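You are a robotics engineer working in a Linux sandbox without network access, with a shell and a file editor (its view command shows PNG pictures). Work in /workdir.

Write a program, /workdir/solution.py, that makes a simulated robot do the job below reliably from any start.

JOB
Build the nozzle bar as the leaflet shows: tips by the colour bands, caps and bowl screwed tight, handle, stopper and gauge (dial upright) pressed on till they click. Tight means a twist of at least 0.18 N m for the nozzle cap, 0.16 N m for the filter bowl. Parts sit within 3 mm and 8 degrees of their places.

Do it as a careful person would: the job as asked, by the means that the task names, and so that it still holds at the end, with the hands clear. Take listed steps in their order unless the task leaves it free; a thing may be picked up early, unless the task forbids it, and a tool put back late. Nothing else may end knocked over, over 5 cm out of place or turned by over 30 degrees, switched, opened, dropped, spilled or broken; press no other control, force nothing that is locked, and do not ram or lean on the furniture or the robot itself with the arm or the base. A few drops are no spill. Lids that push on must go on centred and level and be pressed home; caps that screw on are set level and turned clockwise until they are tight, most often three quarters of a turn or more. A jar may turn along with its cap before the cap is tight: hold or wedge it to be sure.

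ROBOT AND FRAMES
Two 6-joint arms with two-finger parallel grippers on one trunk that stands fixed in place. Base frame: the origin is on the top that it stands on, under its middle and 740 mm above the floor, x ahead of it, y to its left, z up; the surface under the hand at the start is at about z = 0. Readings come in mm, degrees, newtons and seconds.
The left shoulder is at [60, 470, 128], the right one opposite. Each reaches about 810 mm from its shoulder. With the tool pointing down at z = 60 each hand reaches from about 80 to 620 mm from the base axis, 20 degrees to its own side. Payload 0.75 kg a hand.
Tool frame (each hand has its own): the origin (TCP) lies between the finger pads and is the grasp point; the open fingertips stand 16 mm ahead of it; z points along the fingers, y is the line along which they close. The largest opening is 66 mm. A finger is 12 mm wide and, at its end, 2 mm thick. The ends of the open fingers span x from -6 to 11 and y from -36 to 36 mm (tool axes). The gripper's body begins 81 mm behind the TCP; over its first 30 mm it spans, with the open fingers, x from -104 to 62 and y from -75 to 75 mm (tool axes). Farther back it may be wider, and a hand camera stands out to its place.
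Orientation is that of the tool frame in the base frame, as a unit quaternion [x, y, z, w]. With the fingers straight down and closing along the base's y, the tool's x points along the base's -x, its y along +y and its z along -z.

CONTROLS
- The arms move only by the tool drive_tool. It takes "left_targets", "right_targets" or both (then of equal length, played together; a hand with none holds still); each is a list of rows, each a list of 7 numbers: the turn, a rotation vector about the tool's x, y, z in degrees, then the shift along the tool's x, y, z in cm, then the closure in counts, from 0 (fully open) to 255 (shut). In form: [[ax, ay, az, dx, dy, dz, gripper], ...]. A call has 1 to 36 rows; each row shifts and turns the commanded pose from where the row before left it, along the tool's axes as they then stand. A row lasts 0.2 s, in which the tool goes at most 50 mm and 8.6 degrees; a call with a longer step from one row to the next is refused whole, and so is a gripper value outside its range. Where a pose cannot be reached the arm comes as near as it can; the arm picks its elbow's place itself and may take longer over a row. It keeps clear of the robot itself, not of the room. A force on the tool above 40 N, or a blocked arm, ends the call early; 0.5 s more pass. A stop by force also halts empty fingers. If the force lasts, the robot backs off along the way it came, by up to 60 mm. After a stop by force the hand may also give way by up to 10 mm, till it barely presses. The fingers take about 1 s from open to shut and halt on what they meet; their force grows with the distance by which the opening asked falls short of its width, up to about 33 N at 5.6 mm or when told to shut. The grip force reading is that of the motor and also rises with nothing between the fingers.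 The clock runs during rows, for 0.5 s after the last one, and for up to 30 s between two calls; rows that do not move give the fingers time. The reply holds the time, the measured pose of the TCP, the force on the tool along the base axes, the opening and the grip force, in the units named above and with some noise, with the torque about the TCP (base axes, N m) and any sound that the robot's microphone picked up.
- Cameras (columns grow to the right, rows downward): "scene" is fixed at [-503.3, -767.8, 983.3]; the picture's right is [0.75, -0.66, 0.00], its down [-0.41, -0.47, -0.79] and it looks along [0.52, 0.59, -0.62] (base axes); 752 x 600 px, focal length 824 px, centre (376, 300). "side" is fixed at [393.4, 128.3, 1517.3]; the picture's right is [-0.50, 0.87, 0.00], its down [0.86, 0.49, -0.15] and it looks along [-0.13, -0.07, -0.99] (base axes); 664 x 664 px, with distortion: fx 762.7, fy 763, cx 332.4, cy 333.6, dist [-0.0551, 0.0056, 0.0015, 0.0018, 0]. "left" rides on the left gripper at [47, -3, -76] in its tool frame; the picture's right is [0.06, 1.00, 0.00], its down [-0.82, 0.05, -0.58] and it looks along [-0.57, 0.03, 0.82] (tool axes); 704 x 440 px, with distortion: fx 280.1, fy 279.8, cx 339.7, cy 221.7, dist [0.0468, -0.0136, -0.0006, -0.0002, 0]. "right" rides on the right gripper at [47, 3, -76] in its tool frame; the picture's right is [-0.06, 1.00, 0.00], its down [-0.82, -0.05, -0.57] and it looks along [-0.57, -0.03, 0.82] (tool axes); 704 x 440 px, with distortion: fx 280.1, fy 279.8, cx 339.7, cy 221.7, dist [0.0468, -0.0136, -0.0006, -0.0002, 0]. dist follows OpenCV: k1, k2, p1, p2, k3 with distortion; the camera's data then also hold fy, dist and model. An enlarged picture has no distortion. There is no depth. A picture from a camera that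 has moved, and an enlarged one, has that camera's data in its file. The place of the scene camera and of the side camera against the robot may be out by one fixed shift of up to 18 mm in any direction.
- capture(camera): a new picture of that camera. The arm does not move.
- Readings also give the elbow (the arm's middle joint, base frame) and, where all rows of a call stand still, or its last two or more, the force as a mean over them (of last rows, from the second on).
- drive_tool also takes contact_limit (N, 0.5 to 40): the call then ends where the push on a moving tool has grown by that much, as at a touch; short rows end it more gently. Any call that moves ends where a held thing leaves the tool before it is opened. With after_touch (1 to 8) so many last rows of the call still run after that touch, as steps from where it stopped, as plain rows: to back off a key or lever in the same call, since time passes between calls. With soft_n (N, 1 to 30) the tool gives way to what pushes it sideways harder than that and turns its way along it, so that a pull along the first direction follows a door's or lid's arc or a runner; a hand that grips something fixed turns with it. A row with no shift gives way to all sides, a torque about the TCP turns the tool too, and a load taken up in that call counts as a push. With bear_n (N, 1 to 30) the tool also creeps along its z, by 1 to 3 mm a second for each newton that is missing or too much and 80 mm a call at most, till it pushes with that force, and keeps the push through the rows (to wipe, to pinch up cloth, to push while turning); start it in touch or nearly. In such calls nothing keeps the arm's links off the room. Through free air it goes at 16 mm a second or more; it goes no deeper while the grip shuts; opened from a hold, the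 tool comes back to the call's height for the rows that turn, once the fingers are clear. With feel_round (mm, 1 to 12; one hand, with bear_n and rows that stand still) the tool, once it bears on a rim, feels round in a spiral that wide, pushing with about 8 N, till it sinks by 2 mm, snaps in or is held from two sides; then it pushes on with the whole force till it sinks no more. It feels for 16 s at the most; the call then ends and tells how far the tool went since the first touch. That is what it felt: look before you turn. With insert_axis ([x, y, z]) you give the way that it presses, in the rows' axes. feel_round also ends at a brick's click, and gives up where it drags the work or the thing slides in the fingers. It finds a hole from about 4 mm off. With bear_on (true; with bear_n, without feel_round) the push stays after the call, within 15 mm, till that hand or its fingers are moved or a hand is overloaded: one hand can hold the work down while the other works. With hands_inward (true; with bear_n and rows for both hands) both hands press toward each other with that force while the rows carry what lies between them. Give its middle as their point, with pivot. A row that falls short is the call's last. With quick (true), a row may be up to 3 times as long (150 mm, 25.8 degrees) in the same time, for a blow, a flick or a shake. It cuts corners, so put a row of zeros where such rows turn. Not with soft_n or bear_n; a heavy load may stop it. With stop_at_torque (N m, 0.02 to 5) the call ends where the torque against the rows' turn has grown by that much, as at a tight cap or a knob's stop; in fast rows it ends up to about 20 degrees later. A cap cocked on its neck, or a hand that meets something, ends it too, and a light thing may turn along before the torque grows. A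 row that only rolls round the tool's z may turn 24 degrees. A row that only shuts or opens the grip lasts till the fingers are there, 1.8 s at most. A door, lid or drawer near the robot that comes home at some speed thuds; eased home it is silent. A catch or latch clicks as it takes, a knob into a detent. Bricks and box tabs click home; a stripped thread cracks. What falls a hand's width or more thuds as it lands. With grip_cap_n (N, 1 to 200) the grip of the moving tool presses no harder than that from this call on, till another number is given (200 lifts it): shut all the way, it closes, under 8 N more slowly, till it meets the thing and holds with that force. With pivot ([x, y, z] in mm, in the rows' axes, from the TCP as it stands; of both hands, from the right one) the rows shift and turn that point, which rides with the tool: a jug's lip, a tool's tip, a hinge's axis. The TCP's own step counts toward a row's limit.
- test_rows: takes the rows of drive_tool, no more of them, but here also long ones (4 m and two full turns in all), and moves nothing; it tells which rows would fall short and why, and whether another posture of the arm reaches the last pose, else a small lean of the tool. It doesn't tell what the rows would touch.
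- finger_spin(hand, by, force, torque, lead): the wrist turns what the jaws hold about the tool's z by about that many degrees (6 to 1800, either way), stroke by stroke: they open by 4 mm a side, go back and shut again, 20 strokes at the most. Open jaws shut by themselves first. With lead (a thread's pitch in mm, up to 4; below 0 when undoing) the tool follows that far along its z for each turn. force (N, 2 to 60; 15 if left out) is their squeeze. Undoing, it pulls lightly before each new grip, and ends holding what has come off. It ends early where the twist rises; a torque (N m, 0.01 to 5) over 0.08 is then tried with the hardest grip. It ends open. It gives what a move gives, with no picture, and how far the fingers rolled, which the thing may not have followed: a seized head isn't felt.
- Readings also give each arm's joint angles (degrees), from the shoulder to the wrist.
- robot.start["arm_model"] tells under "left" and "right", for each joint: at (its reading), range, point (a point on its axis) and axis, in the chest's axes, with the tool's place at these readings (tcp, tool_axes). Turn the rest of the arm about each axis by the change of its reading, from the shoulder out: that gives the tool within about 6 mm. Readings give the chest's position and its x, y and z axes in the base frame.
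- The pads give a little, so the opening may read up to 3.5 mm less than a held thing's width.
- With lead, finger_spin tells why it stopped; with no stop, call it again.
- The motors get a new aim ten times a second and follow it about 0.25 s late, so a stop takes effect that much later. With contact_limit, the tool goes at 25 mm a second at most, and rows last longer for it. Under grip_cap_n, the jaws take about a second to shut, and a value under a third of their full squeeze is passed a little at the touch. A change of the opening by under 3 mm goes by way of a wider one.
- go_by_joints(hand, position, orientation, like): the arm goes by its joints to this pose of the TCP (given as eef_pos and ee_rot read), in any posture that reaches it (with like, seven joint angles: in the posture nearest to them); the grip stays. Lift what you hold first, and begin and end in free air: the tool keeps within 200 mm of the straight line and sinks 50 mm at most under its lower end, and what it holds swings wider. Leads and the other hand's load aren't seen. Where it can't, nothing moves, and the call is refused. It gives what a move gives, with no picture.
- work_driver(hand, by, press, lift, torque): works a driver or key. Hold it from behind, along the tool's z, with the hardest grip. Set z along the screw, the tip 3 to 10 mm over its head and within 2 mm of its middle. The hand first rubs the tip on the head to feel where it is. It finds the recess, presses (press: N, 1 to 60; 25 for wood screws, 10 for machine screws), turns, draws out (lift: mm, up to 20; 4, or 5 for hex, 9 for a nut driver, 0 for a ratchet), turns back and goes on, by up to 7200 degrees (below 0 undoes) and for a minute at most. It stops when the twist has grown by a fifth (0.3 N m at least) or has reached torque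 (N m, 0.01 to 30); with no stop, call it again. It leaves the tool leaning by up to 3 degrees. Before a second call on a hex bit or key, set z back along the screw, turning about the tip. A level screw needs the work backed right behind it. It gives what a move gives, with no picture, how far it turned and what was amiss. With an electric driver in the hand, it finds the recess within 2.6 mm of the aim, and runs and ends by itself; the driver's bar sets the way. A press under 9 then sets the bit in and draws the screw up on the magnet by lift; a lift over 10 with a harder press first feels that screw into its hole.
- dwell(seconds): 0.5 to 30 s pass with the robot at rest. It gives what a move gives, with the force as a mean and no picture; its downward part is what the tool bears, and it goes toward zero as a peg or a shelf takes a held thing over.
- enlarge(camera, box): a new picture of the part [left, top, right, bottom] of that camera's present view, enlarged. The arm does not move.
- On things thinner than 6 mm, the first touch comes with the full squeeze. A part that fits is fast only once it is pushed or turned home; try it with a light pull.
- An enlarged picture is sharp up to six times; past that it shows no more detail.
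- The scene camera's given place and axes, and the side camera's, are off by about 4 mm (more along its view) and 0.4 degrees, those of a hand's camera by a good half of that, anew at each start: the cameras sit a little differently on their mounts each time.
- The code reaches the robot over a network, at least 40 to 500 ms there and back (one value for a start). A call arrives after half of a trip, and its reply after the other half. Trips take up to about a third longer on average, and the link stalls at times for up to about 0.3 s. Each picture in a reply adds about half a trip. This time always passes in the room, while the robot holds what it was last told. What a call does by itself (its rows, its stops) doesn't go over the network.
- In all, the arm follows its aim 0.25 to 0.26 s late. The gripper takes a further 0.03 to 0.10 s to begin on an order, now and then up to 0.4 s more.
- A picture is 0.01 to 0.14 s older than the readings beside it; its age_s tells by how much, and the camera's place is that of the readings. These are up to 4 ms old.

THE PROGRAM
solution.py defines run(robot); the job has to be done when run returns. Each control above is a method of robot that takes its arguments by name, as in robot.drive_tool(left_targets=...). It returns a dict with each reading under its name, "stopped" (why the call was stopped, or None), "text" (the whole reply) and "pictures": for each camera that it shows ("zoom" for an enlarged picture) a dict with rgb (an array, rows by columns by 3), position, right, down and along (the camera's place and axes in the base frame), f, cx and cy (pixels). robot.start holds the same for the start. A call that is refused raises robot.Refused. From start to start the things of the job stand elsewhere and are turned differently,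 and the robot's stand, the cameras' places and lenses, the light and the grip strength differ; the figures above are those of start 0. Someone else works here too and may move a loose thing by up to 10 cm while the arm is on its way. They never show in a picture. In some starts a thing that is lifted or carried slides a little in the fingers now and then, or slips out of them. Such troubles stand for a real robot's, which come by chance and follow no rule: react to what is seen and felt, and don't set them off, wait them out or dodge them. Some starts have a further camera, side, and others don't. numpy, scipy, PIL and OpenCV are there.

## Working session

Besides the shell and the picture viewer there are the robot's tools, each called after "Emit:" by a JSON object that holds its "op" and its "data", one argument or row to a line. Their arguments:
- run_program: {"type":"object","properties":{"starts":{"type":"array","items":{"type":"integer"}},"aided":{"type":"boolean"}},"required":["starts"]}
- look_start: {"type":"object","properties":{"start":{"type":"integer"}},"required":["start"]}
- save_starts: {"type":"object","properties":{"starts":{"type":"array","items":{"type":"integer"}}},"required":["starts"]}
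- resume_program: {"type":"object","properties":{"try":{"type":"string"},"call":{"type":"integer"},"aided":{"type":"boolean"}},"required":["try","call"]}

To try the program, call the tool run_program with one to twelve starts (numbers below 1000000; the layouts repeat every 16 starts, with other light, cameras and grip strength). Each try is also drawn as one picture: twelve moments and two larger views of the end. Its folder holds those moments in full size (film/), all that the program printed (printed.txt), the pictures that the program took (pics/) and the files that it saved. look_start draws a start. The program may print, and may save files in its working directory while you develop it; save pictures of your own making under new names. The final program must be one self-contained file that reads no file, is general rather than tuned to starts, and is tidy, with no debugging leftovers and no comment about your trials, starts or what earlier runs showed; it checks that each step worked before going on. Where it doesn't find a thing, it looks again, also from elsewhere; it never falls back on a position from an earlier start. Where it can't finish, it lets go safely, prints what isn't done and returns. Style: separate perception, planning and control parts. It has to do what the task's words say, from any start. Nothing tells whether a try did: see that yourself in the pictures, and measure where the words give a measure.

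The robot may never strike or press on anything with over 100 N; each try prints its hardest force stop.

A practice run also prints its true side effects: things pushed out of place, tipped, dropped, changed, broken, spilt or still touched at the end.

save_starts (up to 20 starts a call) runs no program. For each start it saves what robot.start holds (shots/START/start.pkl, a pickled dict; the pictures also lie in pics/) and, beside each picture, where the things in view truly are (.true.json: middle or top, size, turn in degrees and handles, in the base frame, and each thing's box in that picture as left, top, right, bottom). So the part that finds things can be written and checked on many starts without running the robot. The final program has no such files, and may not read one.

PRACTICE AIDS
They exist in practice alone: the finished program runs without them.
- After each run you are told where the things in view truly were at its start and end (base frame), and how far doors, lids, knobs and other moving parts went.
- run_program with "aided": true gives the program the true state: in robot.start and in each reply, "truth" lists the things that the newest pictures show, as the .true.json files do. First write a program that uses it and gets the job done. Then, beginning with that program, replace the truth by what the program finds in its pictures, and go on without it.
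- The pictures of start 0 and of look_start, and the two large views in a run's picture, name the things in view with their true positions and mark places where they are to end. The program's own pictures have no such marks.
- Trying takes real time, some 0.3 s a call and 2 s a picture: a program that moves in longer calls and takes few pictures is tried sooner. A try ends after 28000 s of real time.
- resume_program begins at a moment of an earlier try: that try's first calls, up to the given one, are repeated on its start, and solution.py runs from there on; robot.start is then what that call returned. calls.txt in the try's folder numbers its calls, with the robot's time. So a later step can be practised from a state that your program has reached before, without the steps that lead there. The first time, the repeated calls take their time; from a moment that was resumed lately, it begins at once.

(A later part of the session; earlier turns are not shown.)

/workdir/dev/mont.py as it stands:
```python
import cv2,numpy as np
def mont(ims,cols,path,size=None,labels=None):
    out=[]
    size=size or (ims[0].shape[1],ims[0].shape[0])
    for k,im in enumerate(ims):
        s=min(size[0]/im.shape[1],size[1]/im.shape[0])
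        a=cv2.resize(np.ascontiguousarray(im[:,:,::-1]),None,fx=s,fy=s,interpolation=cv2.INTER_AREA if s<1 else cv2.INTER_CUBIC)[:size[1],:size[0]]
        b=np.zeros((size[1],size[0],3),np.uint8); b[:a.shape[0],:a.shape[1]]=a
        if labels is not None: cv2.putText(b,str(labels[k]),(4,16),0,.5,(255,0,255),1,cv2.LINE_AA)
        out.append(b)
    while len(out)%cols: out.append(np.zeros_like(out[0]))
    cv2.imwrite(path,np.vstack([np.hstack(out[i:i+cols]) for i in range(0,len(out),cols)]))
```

```bash
cd /workdir; cat src/70_arm* src/75_crew* src/78_turner*
```

```text
# ======================================================================================
# Control: one arm and its camera
# ======================================================================================

class Setback(Exception):
    """Something didn't go as planned; the step is begun again from what is seen then."""


# How far each joint may hang in its gears.
GEAR_PLAY = np.array([0.3, 0.2, 0.2, 0.3, 0.3, 0.4]) * DEG
FULL_GRIP = 200


def closure_for(opening):
    return int(round(255 * (1 - np.clip(opening / FULL_OPENING, 0, 1))))


def row_for(step, closure):
    return [*map(float, step[3:] / DEG), *map(float, step[:3] / 10), closure]


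class Arm:
    """An arm with what is known of its true place: the base's pose in the world, an offset for each
    joint's reading, and the camera's mount. Its paths are lists of joint readings."""

    def __init__(self, robot, hand):
        self.robot, self.hand = robot, hand
        start = robot.start
        shoulder = np.add(start["chest position"], start["arm_model"][hand]["point"][1])
        self.linkage = Linkage(shoulder.round(), hand == "left")
        self.base, self.offsets = np.eye(4), np.zeros(6)
        self.doubt = np.diag(np.r_[np.diag(spread((15, 15, 2), (0.1, 0.1, 1))),
                                   (np.array([1.5, 1.5, 1.5, 3, 3, 3]) * DEG) ** 2])
        self.trail, self.closure, self.latched = np.zeros(6), 0, False
        self.note(start)
        self.lens = View(start["pictures"][hand])
        self.mount = inverse(self.linkage.pose(self.angles)) @ self.lens.camera

    def note(self, reply):
        """Takes in a reply's readings; the tool's pose sharpens those of the joints."""
        self.reply = reply
        angles = np.delete(self.read("joint angles"), 2) * DEG
        told = frame(self.read("eef_pos"), Rotation.from_quat(self.read("ee_rot")).as_matrix())
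        slopes, weights = self.linkage.jacobian(angles), np.linalg.inv(spread(0.1, 0.04))
        self.angles = angles + np.linalg.solve(slopes.T @ weights @ slopes + np.eye(6) / (0.03 * DEG) ** 2,
                                               slopes.T @ weights @ change(self.linkage.pose(angles), told))
        self.opening = float(self.read("opening"))
        return self.listen(reply)

    def listen(self, reply):
        """Notes a catch that snaps in or pops out again."""
        for sound in re.findall("snap|pop", " ".join(re.findall("heard.*", reply.get("text", "")))):
            self.latched = sound == "snap"
        return reply

    def read(self, name):
        return np.array(self.reply[f"{self.hand}_{name}"], float)

    @property
    def push(self):
        """The force with which the tool bears down on something."""
        return self.read("contact_force")[2]

    # ----- where it is

    def pose(self, angles):
        return self.base @ self.linkage.pose(angles + self.offsets)

    def angles_for(self, tool):
        return self.linkage.angles(inverse(self.base) @ tool) - self.offsets

    @property
    def tool(self):
        return self.pose(self.angles)

    @property
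    def camera(self):
        return self.tool @ self.mount

    def slopes(self, thing):
        """How a thing's pose, as the camera sees it, changes with the base's pose and the offsets."""
        joints = adjoint(inverse(thing) @ self.tool) @ self.linkage.jacobian(self.angles + self.offsets)
        return -np.c_[adjoint(inverse(thing) @ self.base), joints]

    def looseness(self, thing):
        """The covariance of a thing's pose in the camera's axes that no calibration removes."""
        joints = self.slopes(thing)[:, 6:] * GEAR_PLAY
        lever = adjoint(inverse(thing) @ self.camera)
        return joints @ joints.T + lever @ spread(0.5, 0.25) @ lever.T

    def uncertainty(self, thing):
        slopes = self.slopes(thing)
        return slopes @ self.doubt @ slopes.T + self.looseness(thing)

    def calibrate(self, thing, found):
        """Learns from a fit of a thing whose pose in the world is known."""
        slopes = self.slopes(thing)
        noise = self.looseness(thing) + found.covariance
        gain = self.doubt @ slopes.T @ np.linalg.inv(slopes @ self.doubt @ slopes.T + noise)
        step = gain @ change(thing, found.pose)
        self.base, self.offsets = self.base @ nudge(step[:6]), self.offsets + step[6:]
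        self.doubt = self.doubt - gain @ slopes @ self.doubt

    # ----- looking

    def view(self, picture):
        view = View(picture, self.lens.table)
        view.camera, view.riders = self.camera, placed(finger_solids(self.opening, *FINGER_BULK), inverse(self.mount))
        return view

    def picture(self):
        self.lens = self.view(self.listen(self.robot.capture(camera=self.hand))["pictures"][self.hand])
        return self.lens

    def close_up(self, points, zoom=2.0):
        """An enlarged picture about the middle of some points in the world."""
        self.lens.camera = self.camera
        pixels = self.lens.pixels(points)
        half = self.lens.size / zoom / 2
        middle = np.clip((pixels.min(0) + pixels.max(0)) / 2, half, self.lens.size - half)
        reply = self.robot.enlarge(camera=self.hand, box=[int(v) for v in (*middle - half, *middle + half)])
        return self.view(self.listen(reply)["pictures"]["zoom"])

    def find_mount(self):
        """Measures where the camera sits on the hand, from a picture of the fingers."""
        self.open_to(30)
        view = self.close_up([carry(self.tool, (4, 0, 8))], 3)
        view.riders = []
        found = fit(view, finger_solids(self.opening, *FINGER_OUTLINE), self.tool, spread(2.5, 0.2))
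        if found.score > 0.1:
            self.mount[:3, 3] = carry(inverse(found.pose), view.eye)
        self.open_to(FULL_OPENING)

    # ----- moving

    def call(self, control, **arguments):
        try:
            return self.note(control(**arguments))
        except self.robot.Refused as refusal:
            raise Setback(str(refusal)) from refusal

    def drive(self, rows, **options):
        return self.call(self.robot.drive_tool, **{f"{self.hand}_targets": rows}, **options)

    def rest(self, count):
        return [[0, 0, 0, 0, 0, 0, self.closure]] * count

    def rows(self, path, stride):
        """Rows along a path that lead each joint by its friction, and the lead they end with."""
        corners = np.array([self.angles, *path])
        lengths = [max(np.linalg.norm(step[:3]) / stride, np.linalg.norm(step[3:]) / (stride * 0.17 * DEG), 1e-6)
                   for step in (change(self.linkage.pose(a), self.linkage.pose(b)) for a, b in zip(corners, path))]
        marks = np.r_[0, np.cumsum(lengths)]
        count = max(int(np.ceil(marks[-1])), 1) + (2 if marks[-1] > 2 else 0)
        pace = np.cumsum(np.minimum(np.minimum(np.arange(1, count + 1), np.arange(count, 0, -1)), 3))
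        way = np.array([np.interp(pace / pace[-1] * marks[-1], marks, joint) for joint in corners.T]).T
        rows, trail, last, friction = [], self.trail, self.angles, self.linkage.friction(path[-1])
        command = self.linkage.pose(last + trail)
        for angles in way:
            moving = np.abs(angles - last) > 0.15 * friction
            trail, last = np.where(moving, np.sign(angles - last) * friction, trail), np.where(moving, angles, last)
            step = change(command, self.linkage.pose(last + trail))
            command = command @ nudge(step)
            rows.append(row_for(step, self.closure))
        return rows, trail

    def follow(self, path, stride=35.0, **options):
        """Goes along a path, at most a stride in a row; tells why it was stopped, if it was."""
        rows, trail = self.rows(path, stride)
        short = np.abs(path[-1] - self.angles).max() < 2 * DEG
        rows += self.rest(1)
        for first in range(0, len(rows), 36):
            stopped = self.drive(rows[first:first + 36], **options)["stopped"]
            if stopped:
                self.trail = np.zeros(6)
                return stopped
        friction = self.linkage.friction(self.angles)
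        self.trail = np.clip(trail + path[-1] - self.angles, -friction, friction) if short else trail
        return None

    def line(self, goal, start=None):
        """The straight path to a pose."""
        start = self.tool if start is None else start
        step = change(start, goal)
        count = int(np.linalg.norm(step[:3]) / 8 + np.linalg.norm(step[3:]) / (3 * DEG)) + 1
        return [self.angles_for(blend(start, goal, (k + 1) / count)) for k in range(count)]

    def glide(self, goal, stride, **options):
        """Goes straight to a pose, leaning the tool if it is out of reach otherwise."""
        goal = within_reach(self, goal)
        if goal is None:
            raise Setback("a pose is out of reach")
        return self.follow(self.line(goal), stride, **options)

    def can_reach(self, poses, opening):
        """Whether the controller would take the hand through these poses to the last one."""
        told = [self.linkage.pose(angles) for angles in (self.angles, *map(self.angles_for, poses))]
        rows = [row_for(change(a, b), closure_for(opening)) for a, b in zip(told, told[1:])]
        return f"row {len(rows)}:" not in self.robot.test_rows(**{f"{self.hand}_targets": rows})["text"]

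    def swing_to(self, goal):
        """Goes to a pose by the joints, high over the table."""
        self.follow(np.linspace(self.angles, self.angles_for(goal), 8)[1:])

    def miss(self, goal, point):
        return carry(goal, point) - carry(self.tool, point)

    def trim(self, goal, point, upward, stride=10.0):
        """Moves a point of the tool to its goal by few joints: sideways by the wrist, upward by the shoulder."""
        tool, joints = self.tool, [1, 3, 4, 5] if upward else [3, 4, 5]
        slopes = adjoint(frame(R=tool[:3, :3]) @ frame(-np.asarray(point))) @ self.linkage.jacobian(
            self.angles + self.offsets)[:, joints]
        wanted = np.r_[self.miss(goal, point), rotvec(goal[:3, :3] @ tool[:3, :3].T)]
        weights, angles = np.array([1, 1, upward, 5, 5, 5]), self.angles.copy()
        angles[joints] += np.linalg.lstsq(slopes * weights[:, None], wanted * weights, rcond=None)[0]
        return self.follow([angles], stride)

    def settle(self, goal, point=(0, 0, 0), sideways=0.7, upward=1.5, most_push=None):
        """Brings a point of the tool to where it lies at the goal, against the joints' friction,
        unless the tool comes to bear on something."""
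        most_push = self.push + 9 if most_push is None else most_push
        for _ in range(6):
            miss = self.miss(goal, point)
            askew = np.linalg.norm(change(self.tool, goal)[3:])
            if self.push > most_push and miss[2] < 0:
                return
            if np.hypot(*miss[:2]) > 3.5 or abs(miss[2]) > 6 or askew > 2 * DEG:
                stopped = self.follow(self.line(goal), 12.0)
            elif np.hypot(*miss[:2]) > sideways or abs(miss[2]) > upward:
                stopped = self.trim(goal, point, abs(miss[2]) > upward)
            else:
                return
            if stopped:
                raise Setback(stopped)

    def shift(self, way, count, **options):
        """Shifts the command by a vector of the world, whether or not the tool can follow."""
        step = way @ self.tool[:3, :3] / count / 10
        return self.drive([[0, 0, 0, *map(float, step), self.closure]] * count + self.rest(2), **options)["stopped"]

    def feel_in(self, way):
        """Presses a held part on its socket's rim and feels round for the hole."""
        self.drive(self.rest(3), bear_n=4, feel_round=4, insert_axis=[float(v) for v in way @ self.tool[:3, :3]])
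        self.trail = np.zeros(6)

    @property
    def roll(self):
        """The last joint's angle, counted about the tool's z."""
        return self.angles[5] * self.linkage.signs[5]

    @property
    def twist(self):
        """The torque with which the hand turns about the tool's z."""
        return -self.read("wrist_torque") @ self.tool[:3, 2]

    def roll_by(self, angle, opening, pitch=0.0, **options):
        """Sets the fingers, then rolls the tool along a thread of this pitch; tells how far it went."""
        count, before = int(abs(angle) / (22 * DEG)) + 1, self.roll
        first, self.closure = closure_for(opening) != self.closure, closure_for(opening)
        row = [0, 0, float(angle / count / DEG), 0, 0, float(pitch * angle / count / (20 * np.pi)), self.closure]
        if self.drive(self.rest(first) + [row] * count + self.rest(1), **options)["stopped"]:
            self.trail = np.zeros(6)
        return self.roll - before

    def open_to(self, width):
        if closure_for(width) != self.closure:
            self.closure = closure_for(width)
            self.drive(self.rest(1), grip_cap_n=FULL_GRIP)

    def grip(self):
        self.closure = 255
        self.drive(self.rest(2), grip_cap_n=FULL_GRIP)


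# ======================================================================================
# Control: getting about and looking about
# ======================================================================================

def side_of(arm):
    return 1 if arm.hand == "left" else -1


def own_side(arm, x, y, z, turn_deg=0):
    """A pose with the fingers straight down, given for the left arm and mirrored for the right."""
    return frame((x, y * side_of(arm), z), rot(EZ * turn_deg * DEG * side_of(arm)) @ np.diag([-1, 1, -1]))


def parking(arm):
    return own_side(arm, 290, 440, 260)


class Crew:
    """Both arms with what they know of the table: they get about and look about, one at a time."""

    def __init__(self, robot):
        self.robot = robot
        self.arms = [Arm(robot, hand) for hand in ("left", "right")]
        self.cameras = [name for name in ("scene", "side") if name in robot.start["pictures"]]
        self.world = World()
        self.planner = Planner(self.world, self.arms)

    # ----- getting about

    def travel(self, arm, goal, load=None):
        for other in self.arms:
            if other is not arm:
                self.park(other)
        self.move(arm, goal, load)

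    def park(self, arm):
        if np.linalg.norm(arm.miss(parking(arm), (0, 0, 0))) > 60:
            self.move(arm, parking(arm))

    def move(self, arm, goal, load=None):
        goal = within_reach(arm, goal)
        path = None if goal is None else self.planner.route(arm, goal, load)
        if path is None:
            raise Setback("no clear way for the arm")
        stopped = arm.follow(path)
        if stopped:
            raise Setback(stopped)

    # ----- the survey

    def fixed_views(self):
        return [View(self.robot.capture(camera=name)["pictures"][name]) for name in self.cameras]

    def survey(self):
        """Finds the bar, the rack and the leaflet, and calibrates both arms on the bar."""
        for arm in self.arms:
            arm.swing_to(parking(arm))
            arm.find_mount()
        fixed_views, world = self.fixed_views(), self.world
        world.spot_bar(fixed_views)
        views = [self.first_sight(arm) for arm in self.arms]
        world.spot_furniture(fixed_views + views)
        for arm in self.arms:
            for y, z, turn in ((110, 170, -60), (200, 160, 90)):
                for x in (-20, -70, -120):
                    with contextlib.suppress(Setback):
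                        self.travel(arm, world.bar @ own_side(arm, x, y, z, turn))
                        views.append(self.calibrated_picture(arm))
                        break
        world.base = blend(*(arm.base for arm in self.arms), 0.5)
        world.fit_furniture(views)
        for view in views[len(self.arms):]:
            world.take_stock(view)

    def first_sight(self, arm):
        """Looks at the bar from high up and calibrates on it; if need be, spots it anew from there."""
        world = self.world
        for anew, (x, y, turn) in itertools.product((False, True), ((220, 200, -10), (160, 300, -35), (300, 330, -60))):
            arm.swing_to(own_side(arm, x, y, 250, turn))
            view = arm.picture()
            if anew and arm is self.arms[0]:
                world.spot_bar([view])
            found = fit_about(view, world.bar_model, world.bar, arm.uncertainty(world.bar), 35)
            if found.score > (0.38 if anew else 0.3) and found.count > 100:
                arm.calibrate(world.bar, found)
                view.camera = arm.camera
                arm.swing_to(parking(arm))
                return view
        raise Setback("the bar can't be found")

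    def calibrated_picture(self, arm):
        """A wide picture; if it shows enough of the bar, the arm is calibrated on it."""
        view = arm.picture()
        found = self.world.fit_bar(view, arm.uncertainty(self.world.bar))
        if found.score > 0.3 and found.count > 150:
            arm.calibrate(self.world.bar, found)
            view.camera = arm.camera
        return view

    # ----- finding parts

    def look_at(self, point, distance, away_from=None):
        """Takes stock about a point, if an arm can look there."""
        arm, tool = self.planner.vantage(np.asarray(point, float), distance, away_from=away_from)
        if arm:
            self.travel(arm, tool)
            arm.open_to(FULL_OPENING)
            self.world.take_stock(self.calibrated_picture(arm))

    def search(self, enough, near=None, thorough=False):
        """Looks over the table until enough is found, if possible beginning near a point. A thorough
        search also looks closer, from two sides, and under the bar."""
        def rows(xs, ys):
            return [np.array([x, y, BEAM_FOOT]) for number, y in enumerate(ys) for x in xs[::1 if number % 2 else -1]]

        looks = [(0, point, 180, None) for point in rows((130, 330, 530), (470, 200, -200, -470))]
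        if thorough:
            close = rows((60, 200, 340, 480, 620), np.arange(540, -541, -180))
            looks += [(delay, point, 130, side) for delay, side in ((60, EX), (160, -EX)) for point in close]
            looks += [(100, carry(self.world.bar, (0, y, 6)), 110, None) for y in np.linspace(-225, 225, 4)]
        if near is not None:
            looks.sort(key=lambda look: look[0] + np.linalg.norm(look[1] - near))
        obstacles = Obstacles(self.world.furniture)
        for _, point, distance, away_from in looks:
            if enough():
                return
            if obstacles.gap(point[None], np.zeros(1)) > -15:
                with contextlib.suppress(Setback):
                    self.look_at(point, distance, away_from)

    def examine(self, arm, part):
        """Looks closely at a part that is expected under the hand; what is found takes its place."""
        world = self.world
        view = arm.close_up([part.middle])
        if world.in_pocket(part) and pocket_is_filled(view, world.rack, world.solids(part)) is not False:
            return part
        world.forget(part)
        kinds = [kind for kind in KINDS if kind.paint == part.kind.paint]
        found = recognise(view, view.pixels(part.middle), kinds, world.solids(), world.rack, closely=True)
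        if found:
            read_dial(view, found)
            world.loose.append(found)
        else:
            world.mirages.append(part)
        return found

    def pinpoint(self, arm, part):
        """The pose of a part just under the fingers, as this arm sees it."""
        world = self.world
        view = arm.close_up([part.middle])
        if world.in_pocket(part):
            found = fit(view, RACK, world.rack, arm.uncertainty(world.rack), part.solids)
            found.pose = found.pose @ STOPPER_POCKET
        else:
            found = refit(view, part, world.solids(part), 4 if part in world.fitted else 3)
        if found.score < 0.15 or np.linalg.norm(carry(found.pose, part.kind.middle) - part.middle) > 11:
            raise Setback(f"the {part.kind.name} has moved")
        return found.pose


# ======================================================================================
# Control: screwing
# ======================================================================================

THREAD_PITCH = 2.0
TIGHT_TWIST, LEAST_TWIST = 0.28, 0.2  # N m beyond the wrist's friction: aimed at, and accepted if the pads slip
# Width times squeeze, in N mm, at which the pads slip before a thread is strained.
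RUNNING_CLUTCH, TIGHTENING_CLUTCH = 640.0, 950.0


class Turner:
    """Turns a part on its thread in strokes between two rolls of the wrist, and counts the angle."""

    def __init__(self, arm, width, stroke, wound):
        self.arm, self.width, self.wound = arm, width, wound
        self.first, self.last = stroke
        self.drags, self.start = [0.09], (arm.tool, arm.roll, wound)

    def go_back(self, roll):
        """Rolls the open fingers back, and brings them to the height to which the part has sunk."""
        arm, (tool, first_roll, first_wound) = self.arm, self.start
        arm.roll_by(roll - arm.roll, self.width + 9, grip_cap_n=FULL_GRIP)
        sunk = np.clip(THREAD_PITCH * (self.wound - first_wound) / (2 * np.pi), -6, 6)
        arm.settle(lifted(tool, -sunk) @ frame(R=rot(EZ * (arm.roll - first_roll))), sideways=2.5, upward=3.5)

    def turn(self, angle, **options):
        self.wound += self.arm.roll_by(angle, 0, THREAD_PITCH, **options)
        if self.arm.opening < self.width - 7:
            raise Setback("the fingers have lost the part")

    @property
    def twist(self):
        return self.arm.twist - np.median(self.drags)

    def undo(self):
        while self.wound > -np.pi:
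            self.go_back(self.last)
            self.turn(self.first - self.last)
            if self.arm.reply["stopped"]:
                raise Setback("the part won't come undone")
        self.wound = 0

    def screw_on(self, most):
        """Runs the part on with a light grip and tightens it where it resists; tells whether it is tight."""
        for _ in range(int(most / (self.last - self.first)) + 1):
            self.go_back(self.first)
            self.turn(self.last - self.first, grip_cap_n=RUNNING_CLUTCH / self.width, stop_at_torque=0.1)
            if not self.arm.reply["stopped"] and self.twist < 0.12:
                self.drags.append(self.arm.twist)
            elif self.tighten():
                return True
        return False

    def tighten(self):
        self.go_back(self.first)
        twists = []
        while len(twists) < 28 and self.arm.roll < self.last:
            self.turn(2.5 * DEG, grip_cap_n=TIGHTENING_CLUTCH / self.width)
            twists.append(self.twist)
            if len(twists) > 2 and np.mean(twists[-3:]) > TIGHT_TWIST:
                return True
            if len(twists) > 9 and np.mean(twists[-4:]) < 0.06:
                return False
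        return np.mean(twists[-6:]) > LEAST_TWIST
```

Emit:
{"op": "run_program", "data": {
  "starts": [92,83,88,93,94,86,91,80]
}}

```text
start 92: the program ran to its end; ended at 1427 s after 848 calls; force stops 0; side effects: none; picture: runs/032_start92/film.png
truly, at the start (base frame, mm): strainer middle [364.0, 60.0, 16.0], turned 21.0 degrees; strainer middle [374.0, -38.0, 16.0], turned -48.0 degrees; strainer middle [451.0, 170.0, 16.0], turned -117.0 degrees; strainer middle [353.0, 133.0, 16.0], turned 176.0 degrees; blue nozzle tip middle [249.0, 204.0, 13.0], turned 138.0 degrees; blue nozzle tip middle [202.0, -137.0, 13.0], turned -86.0 degrees; yellow nozzle tip middle [295.0, 155.0, 25.0], turned -90.0 degrees; yellow nozzle tip middle [212.0, -55.0, 13.0], turned 89.0 degrees; filter screen middle [359.0, 282.0, 29.0], turned 125.0 degrees; nozzle cap middle [177.0, 217.0, 12.0], turned -169.0 degrees; nozzle cap middle [254.0, 364.0, 12.0], turned -95.0 degrees; nozzle cap middle [246.0, -265.0, 12.0], turned 62.0 degrees; nozzle cap middle [82.0, -214.0, 12.0], turned 35.0 degrees; filter bowl middle [469.0, 318.0, 30.0], turned 65.0 degrees; valve handle middle [460.0, -295.0, 8.0], turned 21.0 degrees; pressure gauge middle [215.0, 34.0, 20.0], turned -28.0 degrees
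truly, at the end (base frame, mm): strainer middle [420.0, 10.0, 70.0], turned 30.0 degrees; strainer middle [419.0, -61.0, 70.0], turned -60.0 degrees; strainer middle [420.0, 149.0, 70.0], turned -110.0 degrees; strainer middle [419.0, 80.0, 70.0], turned 177.0 degrees; blue nozzle tip middle [420.0, 149.0, 92.0], turned 146.0 degrees; blue nozzle tip middle [419.0, -60.0, 92.0], turned -137.0 degrees; yellow nozzle tip middle [419.0, 80.0, 92.0], turned -82.0 degrees; yellow nozzle tip middle [420.0, 10.0, 92.0], turned 125.0 degrees; filter screen middle [421.0, 290.0, 85.0], turned 160.0 degrees; nozzle cap middle [420.0, 80.0, 80.0], turned 148.0 degrees; nozzle cap middle [420.0, 150.0, 80.0], turned -82.0 degrees; nozzle cap middle [420.0, -60.0, 80.0], turned -54.0 degrees; nozzle cap middle [420.0, 10.0, 80.0], turned -160.0 degrees; filter bowl middle [420.0, 290.0, 88.0], turned 59.0 degrees; valve handle middle [420.0, 215.0, 72.0], turned 90.0 degrees; pressure gauge middle [420.0, -130.0, 74.0], turned -90.0 degrees
08:07:59 real 1269 cpu 122 {'drive_tool': '647 901s sim 1427', 'enlarge': '153 149s sim 0', 'capture': '48 53s sim 0'} The nozzle bar is built.

start 83: the program ran to its end; ended at 1719 s after 1038 calls; force stops 0; side effects: none; picture: runs/032_start83/film.png
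truly, at the start (base frame, mm): strainer middle [307.0, 353.0, 16.0], turned 177.0 degrees; strainer middle [382.0, 153.0, 16.0], turned 116.0 degrees; strainer middle [583.0, -207.0, 16.0], turned -3.0 degrees; strainer middle [464.0, -53.0, 16.0], turned 4.0 degrees; blue nozzle tip middle [235.0, 193.0, 13.0], turned -173.0 degrees; blue nozzle tip middle [239.0, -68.0, 13.0], turned 138.0 degrees; yellow nozzle tip middle [333.0, 161.0, 13.0], turned 21.0 degrees; yellow nozzle tip middle [365.0, -27.0, 13.0], turned -55.0 degrees; filter screen middle [492.0, 213.0, 29.0], turned 2.0 degrees; nozzle cap middle [114.0, 349.0, 12.0], turned -75.0 degrees; nozzle cap middle [346.0, 494.0, 12.0], turned 66.0 degrees; nozzle cap middle [306.0, -271.0, 12.0], turned -6.0 degrees; nozzle cap middle [301.0, -331.0, 12.0], turned 6.0 degrees; filter bowl middle [540.0, 459.0, 30.0], turned -105.0 degrees; valve handle middle [537.0, -298.0, 8.0], turned -68.0 degrees; pressure gauge middle [380.0, 27.0, 20.0], turned -1.0 degrees
truly, at the end (base frame, mm): strainer middle [420.0, 149.0, 70.0], turned -153.0 degrees; strainer middle [420.0, 80.0, 70.0], turned 113.0 degrees; strainer middle [420.0, -59.0, 70.0], turned -25.0 degrees; strainer middle [419.0, 9.0, 70.0], turned 61.0 degrees; blue nozzle tip middle [420.0, 149.0, 92.0], turned -114.0 degrees; blue nozzle tip middle [420.0, -60.0, 92.0], turned 71.0 degrees; yellow nozzle tip middle [421.0, 80.0, 92.0], turned 20.0 degrees; yellow nozzle tip middle [420.0, 9.0, 92.0], turned -68.0 degrees; filter screen middle [419.0, 290.0, 85.0], turned 39.0 degrees; nozzle cap middle [420.0, 80.0, 80.0], turned 152.0 degrees; nozzle cap middle [420.0, 150.0, 80.0], turned 48.0 degrees; nozzle cap middle [420.0,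 10.0, 80.0], turned -23.0 degrees; nozzle cap middle [420.0, -60.0, 80.0], turned -55.0 degrees; filter bowl middle [420.0, 290.0, 88.0], turned -131.0 degrees; valve handle middle [420.0, 215.0, 72.0], turned -91.0 degrees; pressure gauge middle [420.0, -130.0, 74.0], turned -90.0 degrees
08:08:00 real 1538 cpu 134 {'drive_tool': '803 1116s sim 1718', 'enlarge': '179 182s sim 0', 'capture': '55 63s sim 0', 'test_rows': '1 1s sim 0'} valve handle: the valve handle isn't where it was | The nozzle bar is built.

start 88: the program ran to its end; ended at 1516 s after 917 calls; force stops 0; side effects: none; picture: runs/032_start88/film.png
truly, at the start (base frame, mm): strainer middle [120.0, 56.0, 16.0], turned -167.0 degrees; strainer middle [409.0, -101.0, 16.0], turned -76.0 degrees; strainer middle [214.0, 5.0, 16.0], turned -14.0 degrees; strainer middle [206.0, -388.0, 16.0], turned 107.0 degrees; blue nozzle tip middle [172.0, 201.0, 13.0], turned -22.0 degrees; blue nozzle tip middle [169.0, -145.0, 13.0], turned 101.0 degrees; yellow nozzle tip middle [293.0, 158.0, 13.0], turned -11.0 degrees; yellow nozzle tip middle [311.0, -91.0, 13.0], turned -59.0 degrees; filter screen middle [448.0, 292.0, 29.0], turned -90.0 degrees; nozzle cap middle [336.0, 294.0, 12.0], turned 9.0 degrees; nozzle cap middle [231.0, 395.0, 12.0], turned -179.0 degrees; nozzle cap middle [477.0, -344.0, 12.0], turned 6.0 degrees; nozzle cap middle [326.0, -282.0, 12.0], turned 116.0 degrees; filter bowl middle [615.0, 320.0, 30.0], turned -54.0 degrees; valve handle middle [389.0, -403.0, 8.0], turned -106.0 degrees; pressure gauge middle [443.0, 59.0, 20.0], turned 45.0 degrees
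truly, at the end (base frame, mm): strainer middle [369.0, 100.0, 70.0], turned -91.0 degrees; strainer middle [369.0, -40.0, 70.0], turned -66.0 degrees; strainer middle [370.0, 29.0, 70.0], turned 24.0 degrees; strainer middle [370.0, -111.0, 70.0], turned 80.0 degrees; blue nozzle tip middle [369.0, 100.0, 92.0], turned 24.0 degrees; blue nozzle tip middle [370.0, -110.0, 92.0], turned 78.0 degrees; yellow nozzle tip middle [370.0, 29.0, 92.0], turned 2.0 degrees; yellow nozzle tip middle [370.0, -40.0, 92.0], turned -107.0 degrees; filter screen middle [370.0, 240.0, 85.0], turned -86.0 degrees; nozzle cap middle [370.0, 100.0, 80.0], turned 21.0 degrees; nozzle cap middle [370.0, 30.0, 80.0], turned 122.0 degrees; nozzle cap middle [370.0, -40.0, 80.0], turned -19.0 degrees; nozzle cap middle [370.0, -110.0, 80.0], turned 59.0 degrees; filter bowl middle [370.0, 240.0, 88.0], turned -55.0 degrees; valve handle middle [370.0, 165.0, 72.0], turned -91.0 degrees; pressure gauge middle [370.0, -180.0, 74.0], turned -91.0 degrees
08:07:58 real 1361 cpu 120 {'drive_tool': '696 973s sim 1516', 'enlarge': '170 173s sim 0', 'capture': '47 56s sim 0', 'test_rows': '4 2s sim 0'} filter bowl: the filter bowl isn't where it was | The nozzle bar is built.

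start 93: the program ran to its end; ended at 1459 s after 958 calls; force stops 0; side effects: none; picture: runs/032_start93/film.png
truly, at the start (base frame, mm): strainer middle [267.0, 152.0, 16.0], turned 179.0 degrees; strainer middle [214.0, 405.0, 16.0], turned 87.0 degrees; strainer middle [141.0, -360.0, 16.0], turned 146.0 degrees; strainer middle [294.0, 89.0, 16.0], turned 146.0 degrees; blue nozzle tip middle [231.0, 226.0, 13.0], turned 165.0 degrees; blue nozzle tip middle [133.0, -137.0, 13.0], turned -107.0 degrees; yellow nozzle tip middle [138.0, 162.0, 8.0], turned -41.0 degrees; yellow nozzle tip middle [245.0, -33.0, 13.0], turned -55.0 degrees; filter screen middle [379.0, 421.0, 29.0], turned 25.0 degrees; nozzle cap middle [186.0, 335.0, 12.0], turned -122.0 degrees; nozzle cap middle [383.0, 303.0, 12.0], turned -93.0 degrees; nozzle cap middle [187.0, -256.0, 12.0], turned 88.0 degrees; nozzle cap middle [55.0, -262.0, 12.0], turned -87.0 degrees; filter bowl middle [507.0, 320.0, 30.0], turned -101.0 degrees; valve handle middle [299.0, -376.0, 8.0], turned 15.0 degrees; pressure gauge middle [125.0, 75.0, 20.0], turned -156.0 degrees
truly, at the end (base frame, mm): strainer middle [320.0, 80.0, 70.0], turned 177.0 degrees; strainer middle [320.0, 150.0, 70.0], turned 106.0 degrees; strainer middle [320.0, -60.0, 70.0], turned -25.0 degrees; strainer middle [320.0, 11.0, 70.0], turned 160.0 degrees; blue nozzle tip middle [320.0, 150.0, 92.0], turned 168.0 degrees; blue nozzle tip middle [320.0, -60.0, 92.0], turned 172.0 degrees; yellow nozzle tip middle [320.0, 80.0, 92.0], turned -133.0 degrees; yellow nozzle tip middle [320.0, 10.0, 92.0], turned -43.0 degrees; filter screen middle [320.0, 290.0, 85.0], turned 29.0 degrees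; nozzle cap middle [320.0, 80.0, 80.0], turned 168.0 degrees; nozzle cap middle [320.0, 150.0, 80.0], turned -103.0 degrees; nozzle cap middle [320.0, -60.0, 80.0], turned 12.0 degrees; nozzle cap middle [320.0, 10.0, 80.0], turned 169.0 degrees; filter bowl middle [320.0, 290.0, 88.0], turned -109.0 degrees; valve handle middle [320.0, 215.0, 72.0], turned 90.0 degrees; pressure gauge middle [320.0, -130.0, 74.0], turned -90.0 degrees
08:07:59 real 1380 cpu 136 {'drive_tool': '723 980s sim 1459', 'enlarge': '177 158s sim 0', 'capture': '52 54s sim 0', 'test_rows': '6 4s sim 0'} strainer 4: the strainer doesn't go in | The nozzle bar is built.

start 94: the program ran to its end; ended at 2927 s after 1528 calls; force stops 0; side effects: none; picture: runs/032_start94/film.png
truly, at the start (base frame, mm): strainer middle [236.0, 384.0, 16.0], turned 110.0 degrees; strainer middle [322.0, 266.0, 16.0], turned -68.0 degrees; strainer middle [135.0, -372.0, 16.0], turned -59.0 degrees; strainer middle [338.0, -137.0, 16.0], turned -45.0 degrees; blue nozzle tip middle [50.0, 149.0, 13.0], turned 178.0 degrees; blue nozzle tip middle [68.0, -156.0, 13.0], turned 88.0 degrees; yellow nozzle tip middle [107.0, 116.0, 13.0], turned 51.0 degrees; yellow nozzle tip middle [70.0, -94.0, 13.0], turned -128.0 degrees; filter screen middle [6.0, 192.0, 29.0], turned 139.0 degrees; nozzle cap middle [158.0, 289.0, 12.0], turned 53.0 degrees; nozzle cap middle [92.0, 333.0, 12.0], turned -76.0 degrees; nozzle cap middle [-14.0, -263.0, 12.0], turned 168.0 degrees; nozzle cap middle [138.0, -309.0, 12.0], turned -27.0 degrees; filter bowl middle [374.0, 398.0, 30.0], turned 87.0 degrees; valve handle middle [209.0, -309.0, 8.0], turned 126.0 degrees; pressure gauge middle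 [218.0, -73.0, 15.0], turned 77.0 degrees
truly, at the end (base frame, mm): strainer middle [270.0, 99.0, 70.0], turned 99.0 degrees; strainer middle [270.0, 30.0, 70.0], turned -95.0 degrees; strainer middle [270.0, -110.0, 70.0], turned -151.0 degrees; strainer middle [271.0, -40.0, 70.0], turned -92.0 degrees; blue nozzle tip middle [270.0, 100.0, 92.0], turned -111.0 degrees; blue nozzle tip middle [270.0, -110.0, 92.0], turned 57.0 degrees; yellow nozzle tip middle [270.0, 30.0, 92.0], turned 67.0 degrees; yellow nozzle tip middle [271.0, -40.0, 92.0], turned 145.0 degrees; filter screen middle [269.0, 240.0, 85.0], turned -138.0 degrees; nozzle cap middle [270.0, 100.0, 80.0], turned 85.0 degrees; nozzle cap middle [270.0, 30.0, 80.0], turned -77.0 degrees; nozzle cap middle [270.0, -40.0, 80.0], turned 126.0 degrees; nozzle cap middle [270.0, -110.0, 80.0], turned -78.0 degrees; filter bowl middle [270.0, 240.0, 88.0], turned 51.0 degrees; valve handle middle [270.0, 165.0, 72.0], turned -90.0 degrees; pressure gauge middle [270.0, -180.0, 74.0], turned -90.0 degrees
08:07:29 real 2594 cpu 418 {'drive_tool': '1050 1684s sim 2927', 'enlarge': '205 198s sim 0', 'capture': '263 248s sim 0', 'test_rows': '10 5s sim 0'} strainer 4: the fingers haven't got the strainer as they should | strainer 4: the strainer doesn't go in | stopper: the stopper has moved | stopper: the stopper has moved | stopper: the stopper isn't where it was | stopper: the stopper isn't where it was | stopper: the stopper isn't where it was | stopper: the stopper has moved | stopper: the stopper has moved | stopper: the stopper has moved | stopper: the stopper has moved | stopper: the stopper has moved | stopper: the stopper has moved | stopper: the stopper has moved | stopper: the stopper has moved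 | stopper: the stopper has moved | stopper: the stopper has moved | stopper: the stopper has moved | stopper: the stopper has moved | stopper: the stopper has moved | stopper: the stopper has moved | stopper: the stopper has moved | stopper: the stopper isn't where it was | Not done: stopper

start 86: the program ran to its end; ended at 1572 s after 1129 calls; force stops 0; side effects: none; picture: runs/032_start86/film.png
truly, at the start (base frame, mm): strainer middle [324.0, 277.0, 16.0], turned 109.0 degrees; strainer middle [560.0, 167.0, 16.0], turned 87.0 degrees; strainer middle [357.0, -162.0, 16.0], turned 179.0 degrees; strainer middle [232.0, -243.0, 16.0], turned 95.0 degrees; blue nozzle tip middle [196.0, 182.0, 13.0], turned 125.0 degrees; blue nozzle tip middle [222.0, -158.0, 13.0], turned 49.0 degrees; yellow nozzle tip middle [295.0, 105.0, 25.0], turned -90.0 degrees; yellow nozzle tip middle [238.0, -95.0, 13.0], turned -11.0 degrees; filter screen middle [422.0, 385.0, 29.0], turned 97.0 degrees; nozzle cap middle [498.0, 157.0, 12.0], turned 166.0 degrees; nozzle cap middle [494.0, 271.0, 12.0], turned 69.0 degrees; nozzle cap middle [264.0, -331.0, 12.0], turned -101.0 degrees; nozzle cap middle [173.0, -337.0, 12.0], turned 140.0 degrees; filter bowl middle [497.0, 352.0, 30.0], turned -100.0 degrees; valve handle middle [347.0, -408.0, 8.0], turned -116.0 degrees; pressure gauge middle [210.0, 60.0, 20.0], turned 10.0 degrees
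truly, at the end (base frame, mm): strainer middle [420.0, 99.0, 70.0], turned 150.0 degrees; strainer middle [420.0, 29.0, 70.0], turned 6.0 degrees; strainer middle [420.0, -110.0, 70.0], turned 177.0 degrees; strainer middle [420.0, -41.0, 70.0], turned 44.0 degrees; blue nozzle tip middle [420.0, 100.0, 92.0], turned -172.0 degrees; blue nozzle tip middle [420.0, -110.0, 92.0], turned 30.0 degrees; yellow nozzle tip middle [420.0, 30.0, 92.0], turned -81.0 degrees; yellow nozzle tip middle [420.0, -40.0, 92.0], turned -70.0 degrees; filter screen middle [419.0, 239.0, 85.0], turned 92.0 degrees; nozzle cap middle [420.0, 30.0, 80.0], turned -175.0 degrees; nozzle cap middle [420.0, 100.0, 80.0], turned 31.0 degrees; nozzle cap middle [420.0, -110.0, 80.0], turned 134.0 degrees; nozzle cap middle [420.0, -40.0, 80.0], turned -131.0 degrees; filter bowl middle [420.0, 240.0, 88.0], turned -117.0 degrees; valve handle middle [420.0, 165.0, 72.0], turned -90.0 degrees; pressure gauge middle [420.0, -180.0, 74.0], turned -90.0 degrees
08:07:30 real 1572 cpu 159 {'drive_tool': '845 1106s sim 1572', 'enlarge': '199 172s sim 0', 'capture': '83 92s sim 0', 'test_rows': '2 1s sim 0'} strainer 1: the strainer isn't where it was | strainer 2: the strainer doesn't go in | The nozzle bar is built.

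start 91: the program ran to its end; ended at 1706 s after 1017 calls; force stops 0; side effects: none; picture: runs/032_start91/film.png
truly, at the start (base frame, mm): strainer middle [165.0, 277.0, 16.0], turned -146.0 degrees; strainer middle [462.0, -157.0, 16.0], turned -76.0 degrees; strainer middle [155.0, -246.0, 16.0], turned -144.0 degrees; strainer middle [110.0, -113.0, 16.0], turned 20.0 degrees; blue nozzle tip middle [348.0, 132.0, 13.0], turned -72.0 degrees; blue nozzle tip middle [236.0, -186.0, 13.0], turned -67.0 degrees; yellow nozzle tip middle [248.0, 87.0, 8.0], turned -143.0 degrees; yellow nozzle tip middle [347.0, -120.0, 13.0], turned -137.0 degrees; filter screen middle [454.0, -48.0, 29.0], turned -5.0 degrees; nozzle cap middle [280.0, 258.0, 12.0], turned 147.0 degrees; nozzle cap middle [188.0, 341.0, 12.0], turned -142.0 degrees; nozzle cap middle [426.0, -358.0, 12.0], turned -178.0 degrees; nozzle cap middle [396.0, -477.0, 12.0], turned 13.0 degrees; filter bowl middle [404.0, 341.0, 30.0], turned -95.0 degrees; valve handle middle [617.0, -357.0, 8.0], turned 75.0 degrees; pressure gauge middle [229.0, -28.0, 20.0], turned 178.0 degrees
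truly, at the end (base frame, mm): strainer middle [419.0, 50.0, 70.0], turned 90.0 degrees; strainer middle [420.0, -161.0, 70.0], turned -76.0 degrees; strainer middle [420.0, -91.0, 70.0], turned 167.0 degrees; strainer middle [420.0, -20.0, 70.0], turned -30.0 degrees; blue nozzle tip middle [419.0, 50.0, 92.0], turned -25.0 degrees; blue nozzle tip middle [420.0, -161.0, 92.0], turned -84.0 degrees; yellow nozzle tip middle [420.0, -20.0, 92.0], turned -18.0 degrees; yellow nozzle tip middle [420.0, -91.0, 92.0], turned -161.0 degrees; filter screen middle [420.0, 189.0, 85.0], turned 94.0 degrees; nozzle cap middle [420.0, 50.0, 80.0], turned 172.0 degrees; nozzle cap middle [420.0, -20.0, 80.0], turned 40.0 degrees; nozzle cap middle [420.0, -160.0, 80.0], turned -141.0 degrees; nozzle cap middle [420.0, -90.0, 80.0], turned 121.0 degrees; filter bowl middle [420.0, 190.0, 88.0], turned -110.0 degrees; valve handle middle [420.0, 115.0, 72.0], turned 90.0 degrees; pressure gauge middle [420.0, -230.0, 74.0], turned -90.0 degrees
08:07:31 real 1631 cpu 151 {'drive_tool': '769 1180s sim 1706', 'enlarge': '182 180s sim 0', 'capture': '62 75s sim 0', 'test_rows': '4 2s sim 0'} The nozzle bar is built.

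start 80: the program ran to its end; ended at 1704 s after 1104 calls; force stops 5, the hardest at 44 N; side effects: fog bench stock was pushed out of place; picture: runs/032_start80/film.png
truly, at the start (base frame, mm): strainer middle [107.0, 161.0, 16.0], turned 35.0 degrees; strainer middle [453.0, 75.0, 16.0], turned 58.0 degrees; strainer middle [138.0, 17.0, 16.0], turned 44.0 degrees; strainer middle [268.0, -390.0, 16.0], turned 162.0 degrees; blue nozzle tip middle [310.0, 233.0, 13.0], turned 104.0 degrees; blue nozzle tip middle [298.0, -90.0, 13.0], turned -14.0 degrees; yellow nozzle tip middle [318.0, 185.0, 13.0], turned 144.0 degrees; yellow nozzle tip middle [185.0, 16.0, 13.0], turned -104.0 degrees; filter screen middle [446.0, 262.0, 29.0], turned -154.0 degrees; nozzle cap middle [219.0, 457.0, 12.0], turned -47.0 degrees; nozzle cap middle [313.0, 363.0, 12.0], turned -161.0 degrees; nozzle cap middle [297.0, -269.0, 12.0], turned 55.0 degrees; nozzle cap middle [147.0, -261.0, 12.0], turned -154.0 degrees; filter bowl middle [405.0, 519.0, 30.0], turned -80.0 degrees; valve handle middle [415.0, -152.0, 8.0], turned 41.0 degrees; pressure gauge middle [323.0, 50.0, 20.0], turned -85.0 degrees
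truly, at the end (base frame, mm): strainer middle [369.0, 200.0, 70.0], turned -1.0 degrees; strainer middle [370.0, 130.0, 70.0], turned 58.0 degrees; strainer middle [371.0, 59.0, 70.0], turned -121.0 degrees; strainer middle [369.0, -10.0, 70.0], turned -120.0 degrees; blue nozzle tip middle [370.0, 200.0, 92.0], turned 134.0 degrees; blue nozzle tip middle [369.0, -10.0, 92.0], turned -63.0 degrees; yellow nozzle tip middle [370.0, 129.0, 92.0], turned 128.0 degrees; yellow nozzle tip middle [370.0, 60.0, 92.0], turned -86.0 degrees; filter screen middle [370.0, 340.0, 85.0], turned -148.0 degrees; nozzle cap middle [370.0, 130.0, 80.0], turned -61.0 degrees; nozzle cap middle [370.0, 200.0, 80.0], turned -167.0 degrees; nozzle cap middle [370.0, -10.0, 80.0], turned -34.0 degrees; nozzle cap middle [370.0, 60.0, 80.0], turned -177.0 degrees; filter bowl middle [370.0, 340.0, 88.0], turned -111.0 degrees; valve handle middle [370.0, 265.0, 72.0], turned 90.0 degrees; pressure gauge middle [370.0, -80.0, 74.0], turned -90.0 degrees
08:07:30 real 1654 cpu 195 {'drive_tool': '829 1147s sim 1704', 'enlarge': '191 173s sim 0', 'capture': '81 87s sim 0', 'test_rows': '3 2s sim 0'} strainer 3: the strainer has moved | strainer 3: stopped in row 17 (right hand): the held thing left the tool; the commanded pose is now the measured one | strainer 4: the fingers haven't got the strainer as they should | strainer 4: the fingers haven't got the strainer as they should | strainer 4: the fingers haven't got the strainer as they should | strainer 4: the fingers haven't got the strainer as they should | strainer 4: the fingers haven't got the strainer as they should | strainer 4: the fingers haven't got the strainer as they should | strainer 4: the strainer has moved | strainer 4: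 the fingers haven't got the strainer as they should | The nozzle bar is built.
```

```bash
cd /workdir/dev; cat lg.py tr.py sheet.py; python3 tr.py '032_start80' 'strainer 3' 1 3 | cut -c1-230 | head -120
```

```text
import sys,glob,re
# lg.py run from to [-a]
run=glob.glob(f'/workdir/runs/{sys.argv[1]}*')[0]; a,b=int(sys.argv[2]),int(sys.argv[3]); n=0; last=''
for l in open(run+'/log.txt'):
    m=re.match(r'\[(\d+) ',l)
    if m: n=int(m.group(1))
    if not a<=n<=b: continue
    l=re.sub(r' +',' ',l.strip()).replace('[ ','[').replace(' ]',']').replace('nozzle ','').replace('filter ','').replace('pressure ','').replace('valve ','')
    if '-a' not in sys.argv and (re.search(r'\] (approach|=> approach|pick|close_in|release$|inspect|insert|=> look_at|calibrate|=> insert True)',l) or 'new [] lost []' in l or 'calibrated_picture' in l or ('see_load' in l and 'see_load' in last) or re.search(r'move \w+ \[290',l)): last=''; continue
    last=l; print(l[:190])
import sys,glob,re
# tr.py run 'step name' first last : the log of some tries of a step, abridged
run=glob.glob(f'/workdir/runs/{sys.argv[1]}*')[0]; L=open(run+'/log.txt').read().splitlines()
i=[k for k,l in enumerate(L) if 'ADVANCE' in l]+[len(L)]
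mine=[n for n,k in enumerate(i[:-1]) if sys.argv[2] in L[k]]
for n in mine[int(sys.argv[3])-1:int(sys.argv[4])]:
  for l in L[i[n]:i[n+1]]:
    l=re.sub(r' +',' ',l.strip()).replace('[ ','[').replace(' ]',']').replace('nozzle ','').replace('filter ','').replace('pressure ','').replace('valve ','')
    if re.search(r'\] (approach|=> approach|pick|close_in|release$|inspect|insert|=> look_at|calibrate|=> insert True)',l) or 'new [] lost []' in l or 'calibrated_picture' in l or re.search(r'fit \d+_see_load',l) and '-a' not in sys.argv or re.search(r'move \w+ \[290',l): continue
    print(re.sub(r'^\[(\d+) \d+\]',r'\1',l)[:170])
import sys,glob,cv2,os
sys.path.insert(0,'/workdir/dev')
from mont import mont
# sheet.py run cols pattern-or-numbers...
run=glob.glob(f'/workdir/runs/{sys.argv[1]}*')[0]; cols=int(sys.argv[2]); fs=[]
for p in sys.argv[3:]:
    fs+=sorted(glob.glob(f'{run}/o*_{int(p):03d}_*.jpg' if p.isdigit() else f'{run}/o*{p}*.jpg'))
w=min(704,2000//cols)
mont([cv2.imread(f)[:,:,::-1] for f in fs],cols,'/workdir/pics/s.png',(w,int(w*440/704)))
print(len(fs))
97 ==== ADVANCE strainer 3 try 1
97 choose_grasp G(left lean0 w20 o35 c0.2)
97 move left [152.8 31.1 89.4] t180.0 y100.0 None
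100 stock 114 0.7s 17 new ['cap@[165.6 -241.2 0.] t0.3 y-0.3'] lost []
101 examine 115 strainer@[155.8 33.4 -0.5] t1.2 y-0.2 moved [0.2 0.1 0.1]
101 choose_grasp G(left lean1 w20 o35 c0.1)
102 SAID test_rows: every row is in reach
105 fit 116_pinpoint score 0.00 n 186 chg [-0. -0. 0. -0. -0. -0.]
strainer 3: the strainer has moved
105 recover strainer 3
107 look_at (152.34, 33.62, 19.50) 150
107 move left [152.3 51.1 169.5] t180.0 y90.0 None
110 stock 118 0.5s 16 new [] lost ['strainer@[155.8 33.4 -0.5] t1.2 y-0.2']
110 ==== ADVANCE strainer 3 try 2
110 choose_grasp G(right lean18 w20 o35 c2.1)
111 move right [267.2 -381.5 87.5] t162.0 y-160.1 None
115 examine 121 strainer@[283.3 -373.6 0.9] t0.9 y0.1 moved [-0.4 -0.1 0.6]
115 choose_grasp G(right lean19 w20 o35 c2.2)
118 fit 122_pinpoint score 0.62 n 209 chg [0.1 -0.4 -0. -0.1 -0.1 0.3]
119 settle miss [1.5 0.2 0.6] F [0.5 -0.5 1.2]
121 settle miss [-0.2 1.2 -0.9] F [0.6 0.7 1.6]
121 reach_down True miss [-0.2 1.2 -0.9] F [0.6 0.7 1.6]
122 grip F [1.2 -0.4 2.6] z 40.1 open 18.5
122 => close_in strainer@[283.4 -373.9 0.9] t0.8 y0.4
124 see_load hold [8.8 -0. 39.2] t163.5 y-159.1
124 choose_placing P(True [385. 75. 54.] t0.0 y38.9 c1.8)
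124 move right [383.6 72.7 136.] t163.5 y-121.0 strainer@[8.8 -0. 39.2] t163.5 y-159.1
125 SAID drive_tool: stopped in row 17 (right hand): the held thing left the tool; the commanded pose is now the measured one
strainer 3: stopped in row 17 (right hand): the held thing left the tool; the commanded pose is now the measured one
125 recover strainer 3
127 => release strainer@[425.8 -28.9 125.7] t1.3 y30.3
127 look_at (425.99, -28.56, 19.50) 150
127 move right [417.2 -43.7 169.5] t180.0 y-120.0 None
130 ==== ADVANCE strainer 3 try 3
130 look_at [480. 0. 19.5] 130 [1. 0. 0.]
130 move right [469.7 -25.1 147.2] t165.0 y-1.0 None
132 stock 128 1.4s 17 new ['strainer@[478.3 -180.6 6.8] t84.4 y-43.3', 'strainer@[110.1 107.8 5.1] t83.0 y68.3'] lost []
132 choose_grasp G(left lean31 w20 o35 c6.3)
133 move left [116.4 121.6 82.] t180.0 y120.0 None
137 examine 131 strainer@[111.2 108.3 3.5] t83.0 y79.6 moved [0.1 -0.3 -0.4]
137 choose_grasp G(left lean31 w20 o35 c6.5)
137 move left [126.9 181.1 48.9] t128.0 y77.8 None
142 fit 133_pinpoint score 0.47 n 148 chg [-0.5 -1.8 0. -1.1 -2.1 0.1]
143 settle miss [0.2 -0.6 1.1] F [-0.1 0.3 -1.7]
146 settle miss [1. 0.4 1.2] F [-0.1 0.6 1.5]
146 reach_down True miss [1. 0.4 1.2] F [-0.1 0.6 1.5]
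147 grip F [0.1 0.4 1.] z 18.2 open 17.2
147 => close_in strainer@[112.9 107.9 4.] t80.9 y79.9
149 see_load hold [-11.6 -0.1 35.1] t148.0 y0.4
149 choose_placing P(True [385. 75. 54.] t0.0 y-8.0 c3.7)
149 move left [376.3 76.3 131.9] t148.0 y-7.5 strainer@[-11.6 -0.1 35.1] t148.0 y0.4
151 see_load hold [-12.3 0.1 34.7] t147.0 y-0.0
151 fit 142_sight_socket score 0.55 n 428 chg [2.6 0.8 0.3 -0.1 -0.3 -0.1]
151 SIGHT foot [-2.9 -1.9 91.5] axis [2.2 -0.2]
152 FOLLOW settle want [0.33 -0.09 2.94 -3.52 -3.16 3.09] got [0.39 -0.01 2.74 -3.83 -2.85 3.09] trail [-0.24 0.58 0.4 -0.15 -0.09 0.12] asked [2.9 1.9 -9.5] err [0.8 0.2
153 FOLLOW trim want [0. 0. 0. 0.26 -0.01 0.02] got [-0.02 -0.02 0.24 0.32 -0.29 0.2] trail [0.24 -0.58 0.4 -0.15 -0.09 0.12] asked [-0.8 -0.2 -0.4] err [-0.5 0. -1.3] fo
153 settle miss [0.5 -0. 0.9] F [2.2 -2.6 -0.4]
154 see_load hold [-12.5 0.1 34.4] t146.4 y-0.1
154 fit 149_sight_socket score 0.54 n 442 chg [2.6 0.9 0.4 0.1 -0.3 -0.1]
154 SIGHT foot [-0.8 0.1 81.3] axis [0.7 0.1]
155 FOLLOW trim want [0. 0. 0. -0.25 -0.09 -0.08] got [-0.01 -0.05 0.02 0.07 -0.18 -0.04] trail [0.24 -0.57 0.16 0.09 0.09 -0.06] asked [0.8 -0.1 0.5] err [-0.9 -0.5 -0.1
156 FOLLOW trim want [0. 0. 0. -0.31 0.07 -0.06] got [0.01 -0.01 0.07 -0.38 -0.1 0.04] trail [0.24 -0.51 0.13 -0.15 0.01 -0.12] asked [0.9 0.5 0.5] err [0. -0.4 -0.1] foo
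156 settle miss [-0. 0.4 0.1] F [2. -4.1 -0.2]
157 FOLLOW trim want [0. 1.4 0. -0.16 -0.24 0.69] got [0.01 1.38 0.09 -0.36 -0.08 0.59] trail [0.23 -0.51 0.07 -0.08 0.09 -0.12] asked [-0. 0.1 -12.] err [0.2 1.2 -0.1] f
158 FOLLOW lower want [-0.01 1.36 1.54 -1.28 -2.38 2.09] got [0.17 0.91 1.41 -1.83 -2.02 2.4] trail [0.22 0.59 -0.02 0.04 -0.09 0.12] asked [0.1 0. -17.9] err [0.7 -0.4 5
159 see_load hold [-12.5 0. 34.] t146.0 y0.0
159 fit 156_sight_socket score 0.51 n 411 chg [2.5 1.1 0.8 0. -0.2 -0.1]
159 SIGHT foot [0.7 0.3 57.4] axis [0.5 -0.9]
161 => release strainer@[387.9 76.4 58.1] t1.0 y-7.9
162 fit 157_inspect score 0.53 n 681 chg [2.4 0.8 0.1 0. -0.3 -0.]
162 fit 158_inspect score 0.40 n 154 chg [0. 0.2 0.2 -0.2 0. -0.]
162 fit 159_inspect score 0.40 n 154 chg [-0.6 -0.6 -3.8 -1.2 -0.7 -0.]
```

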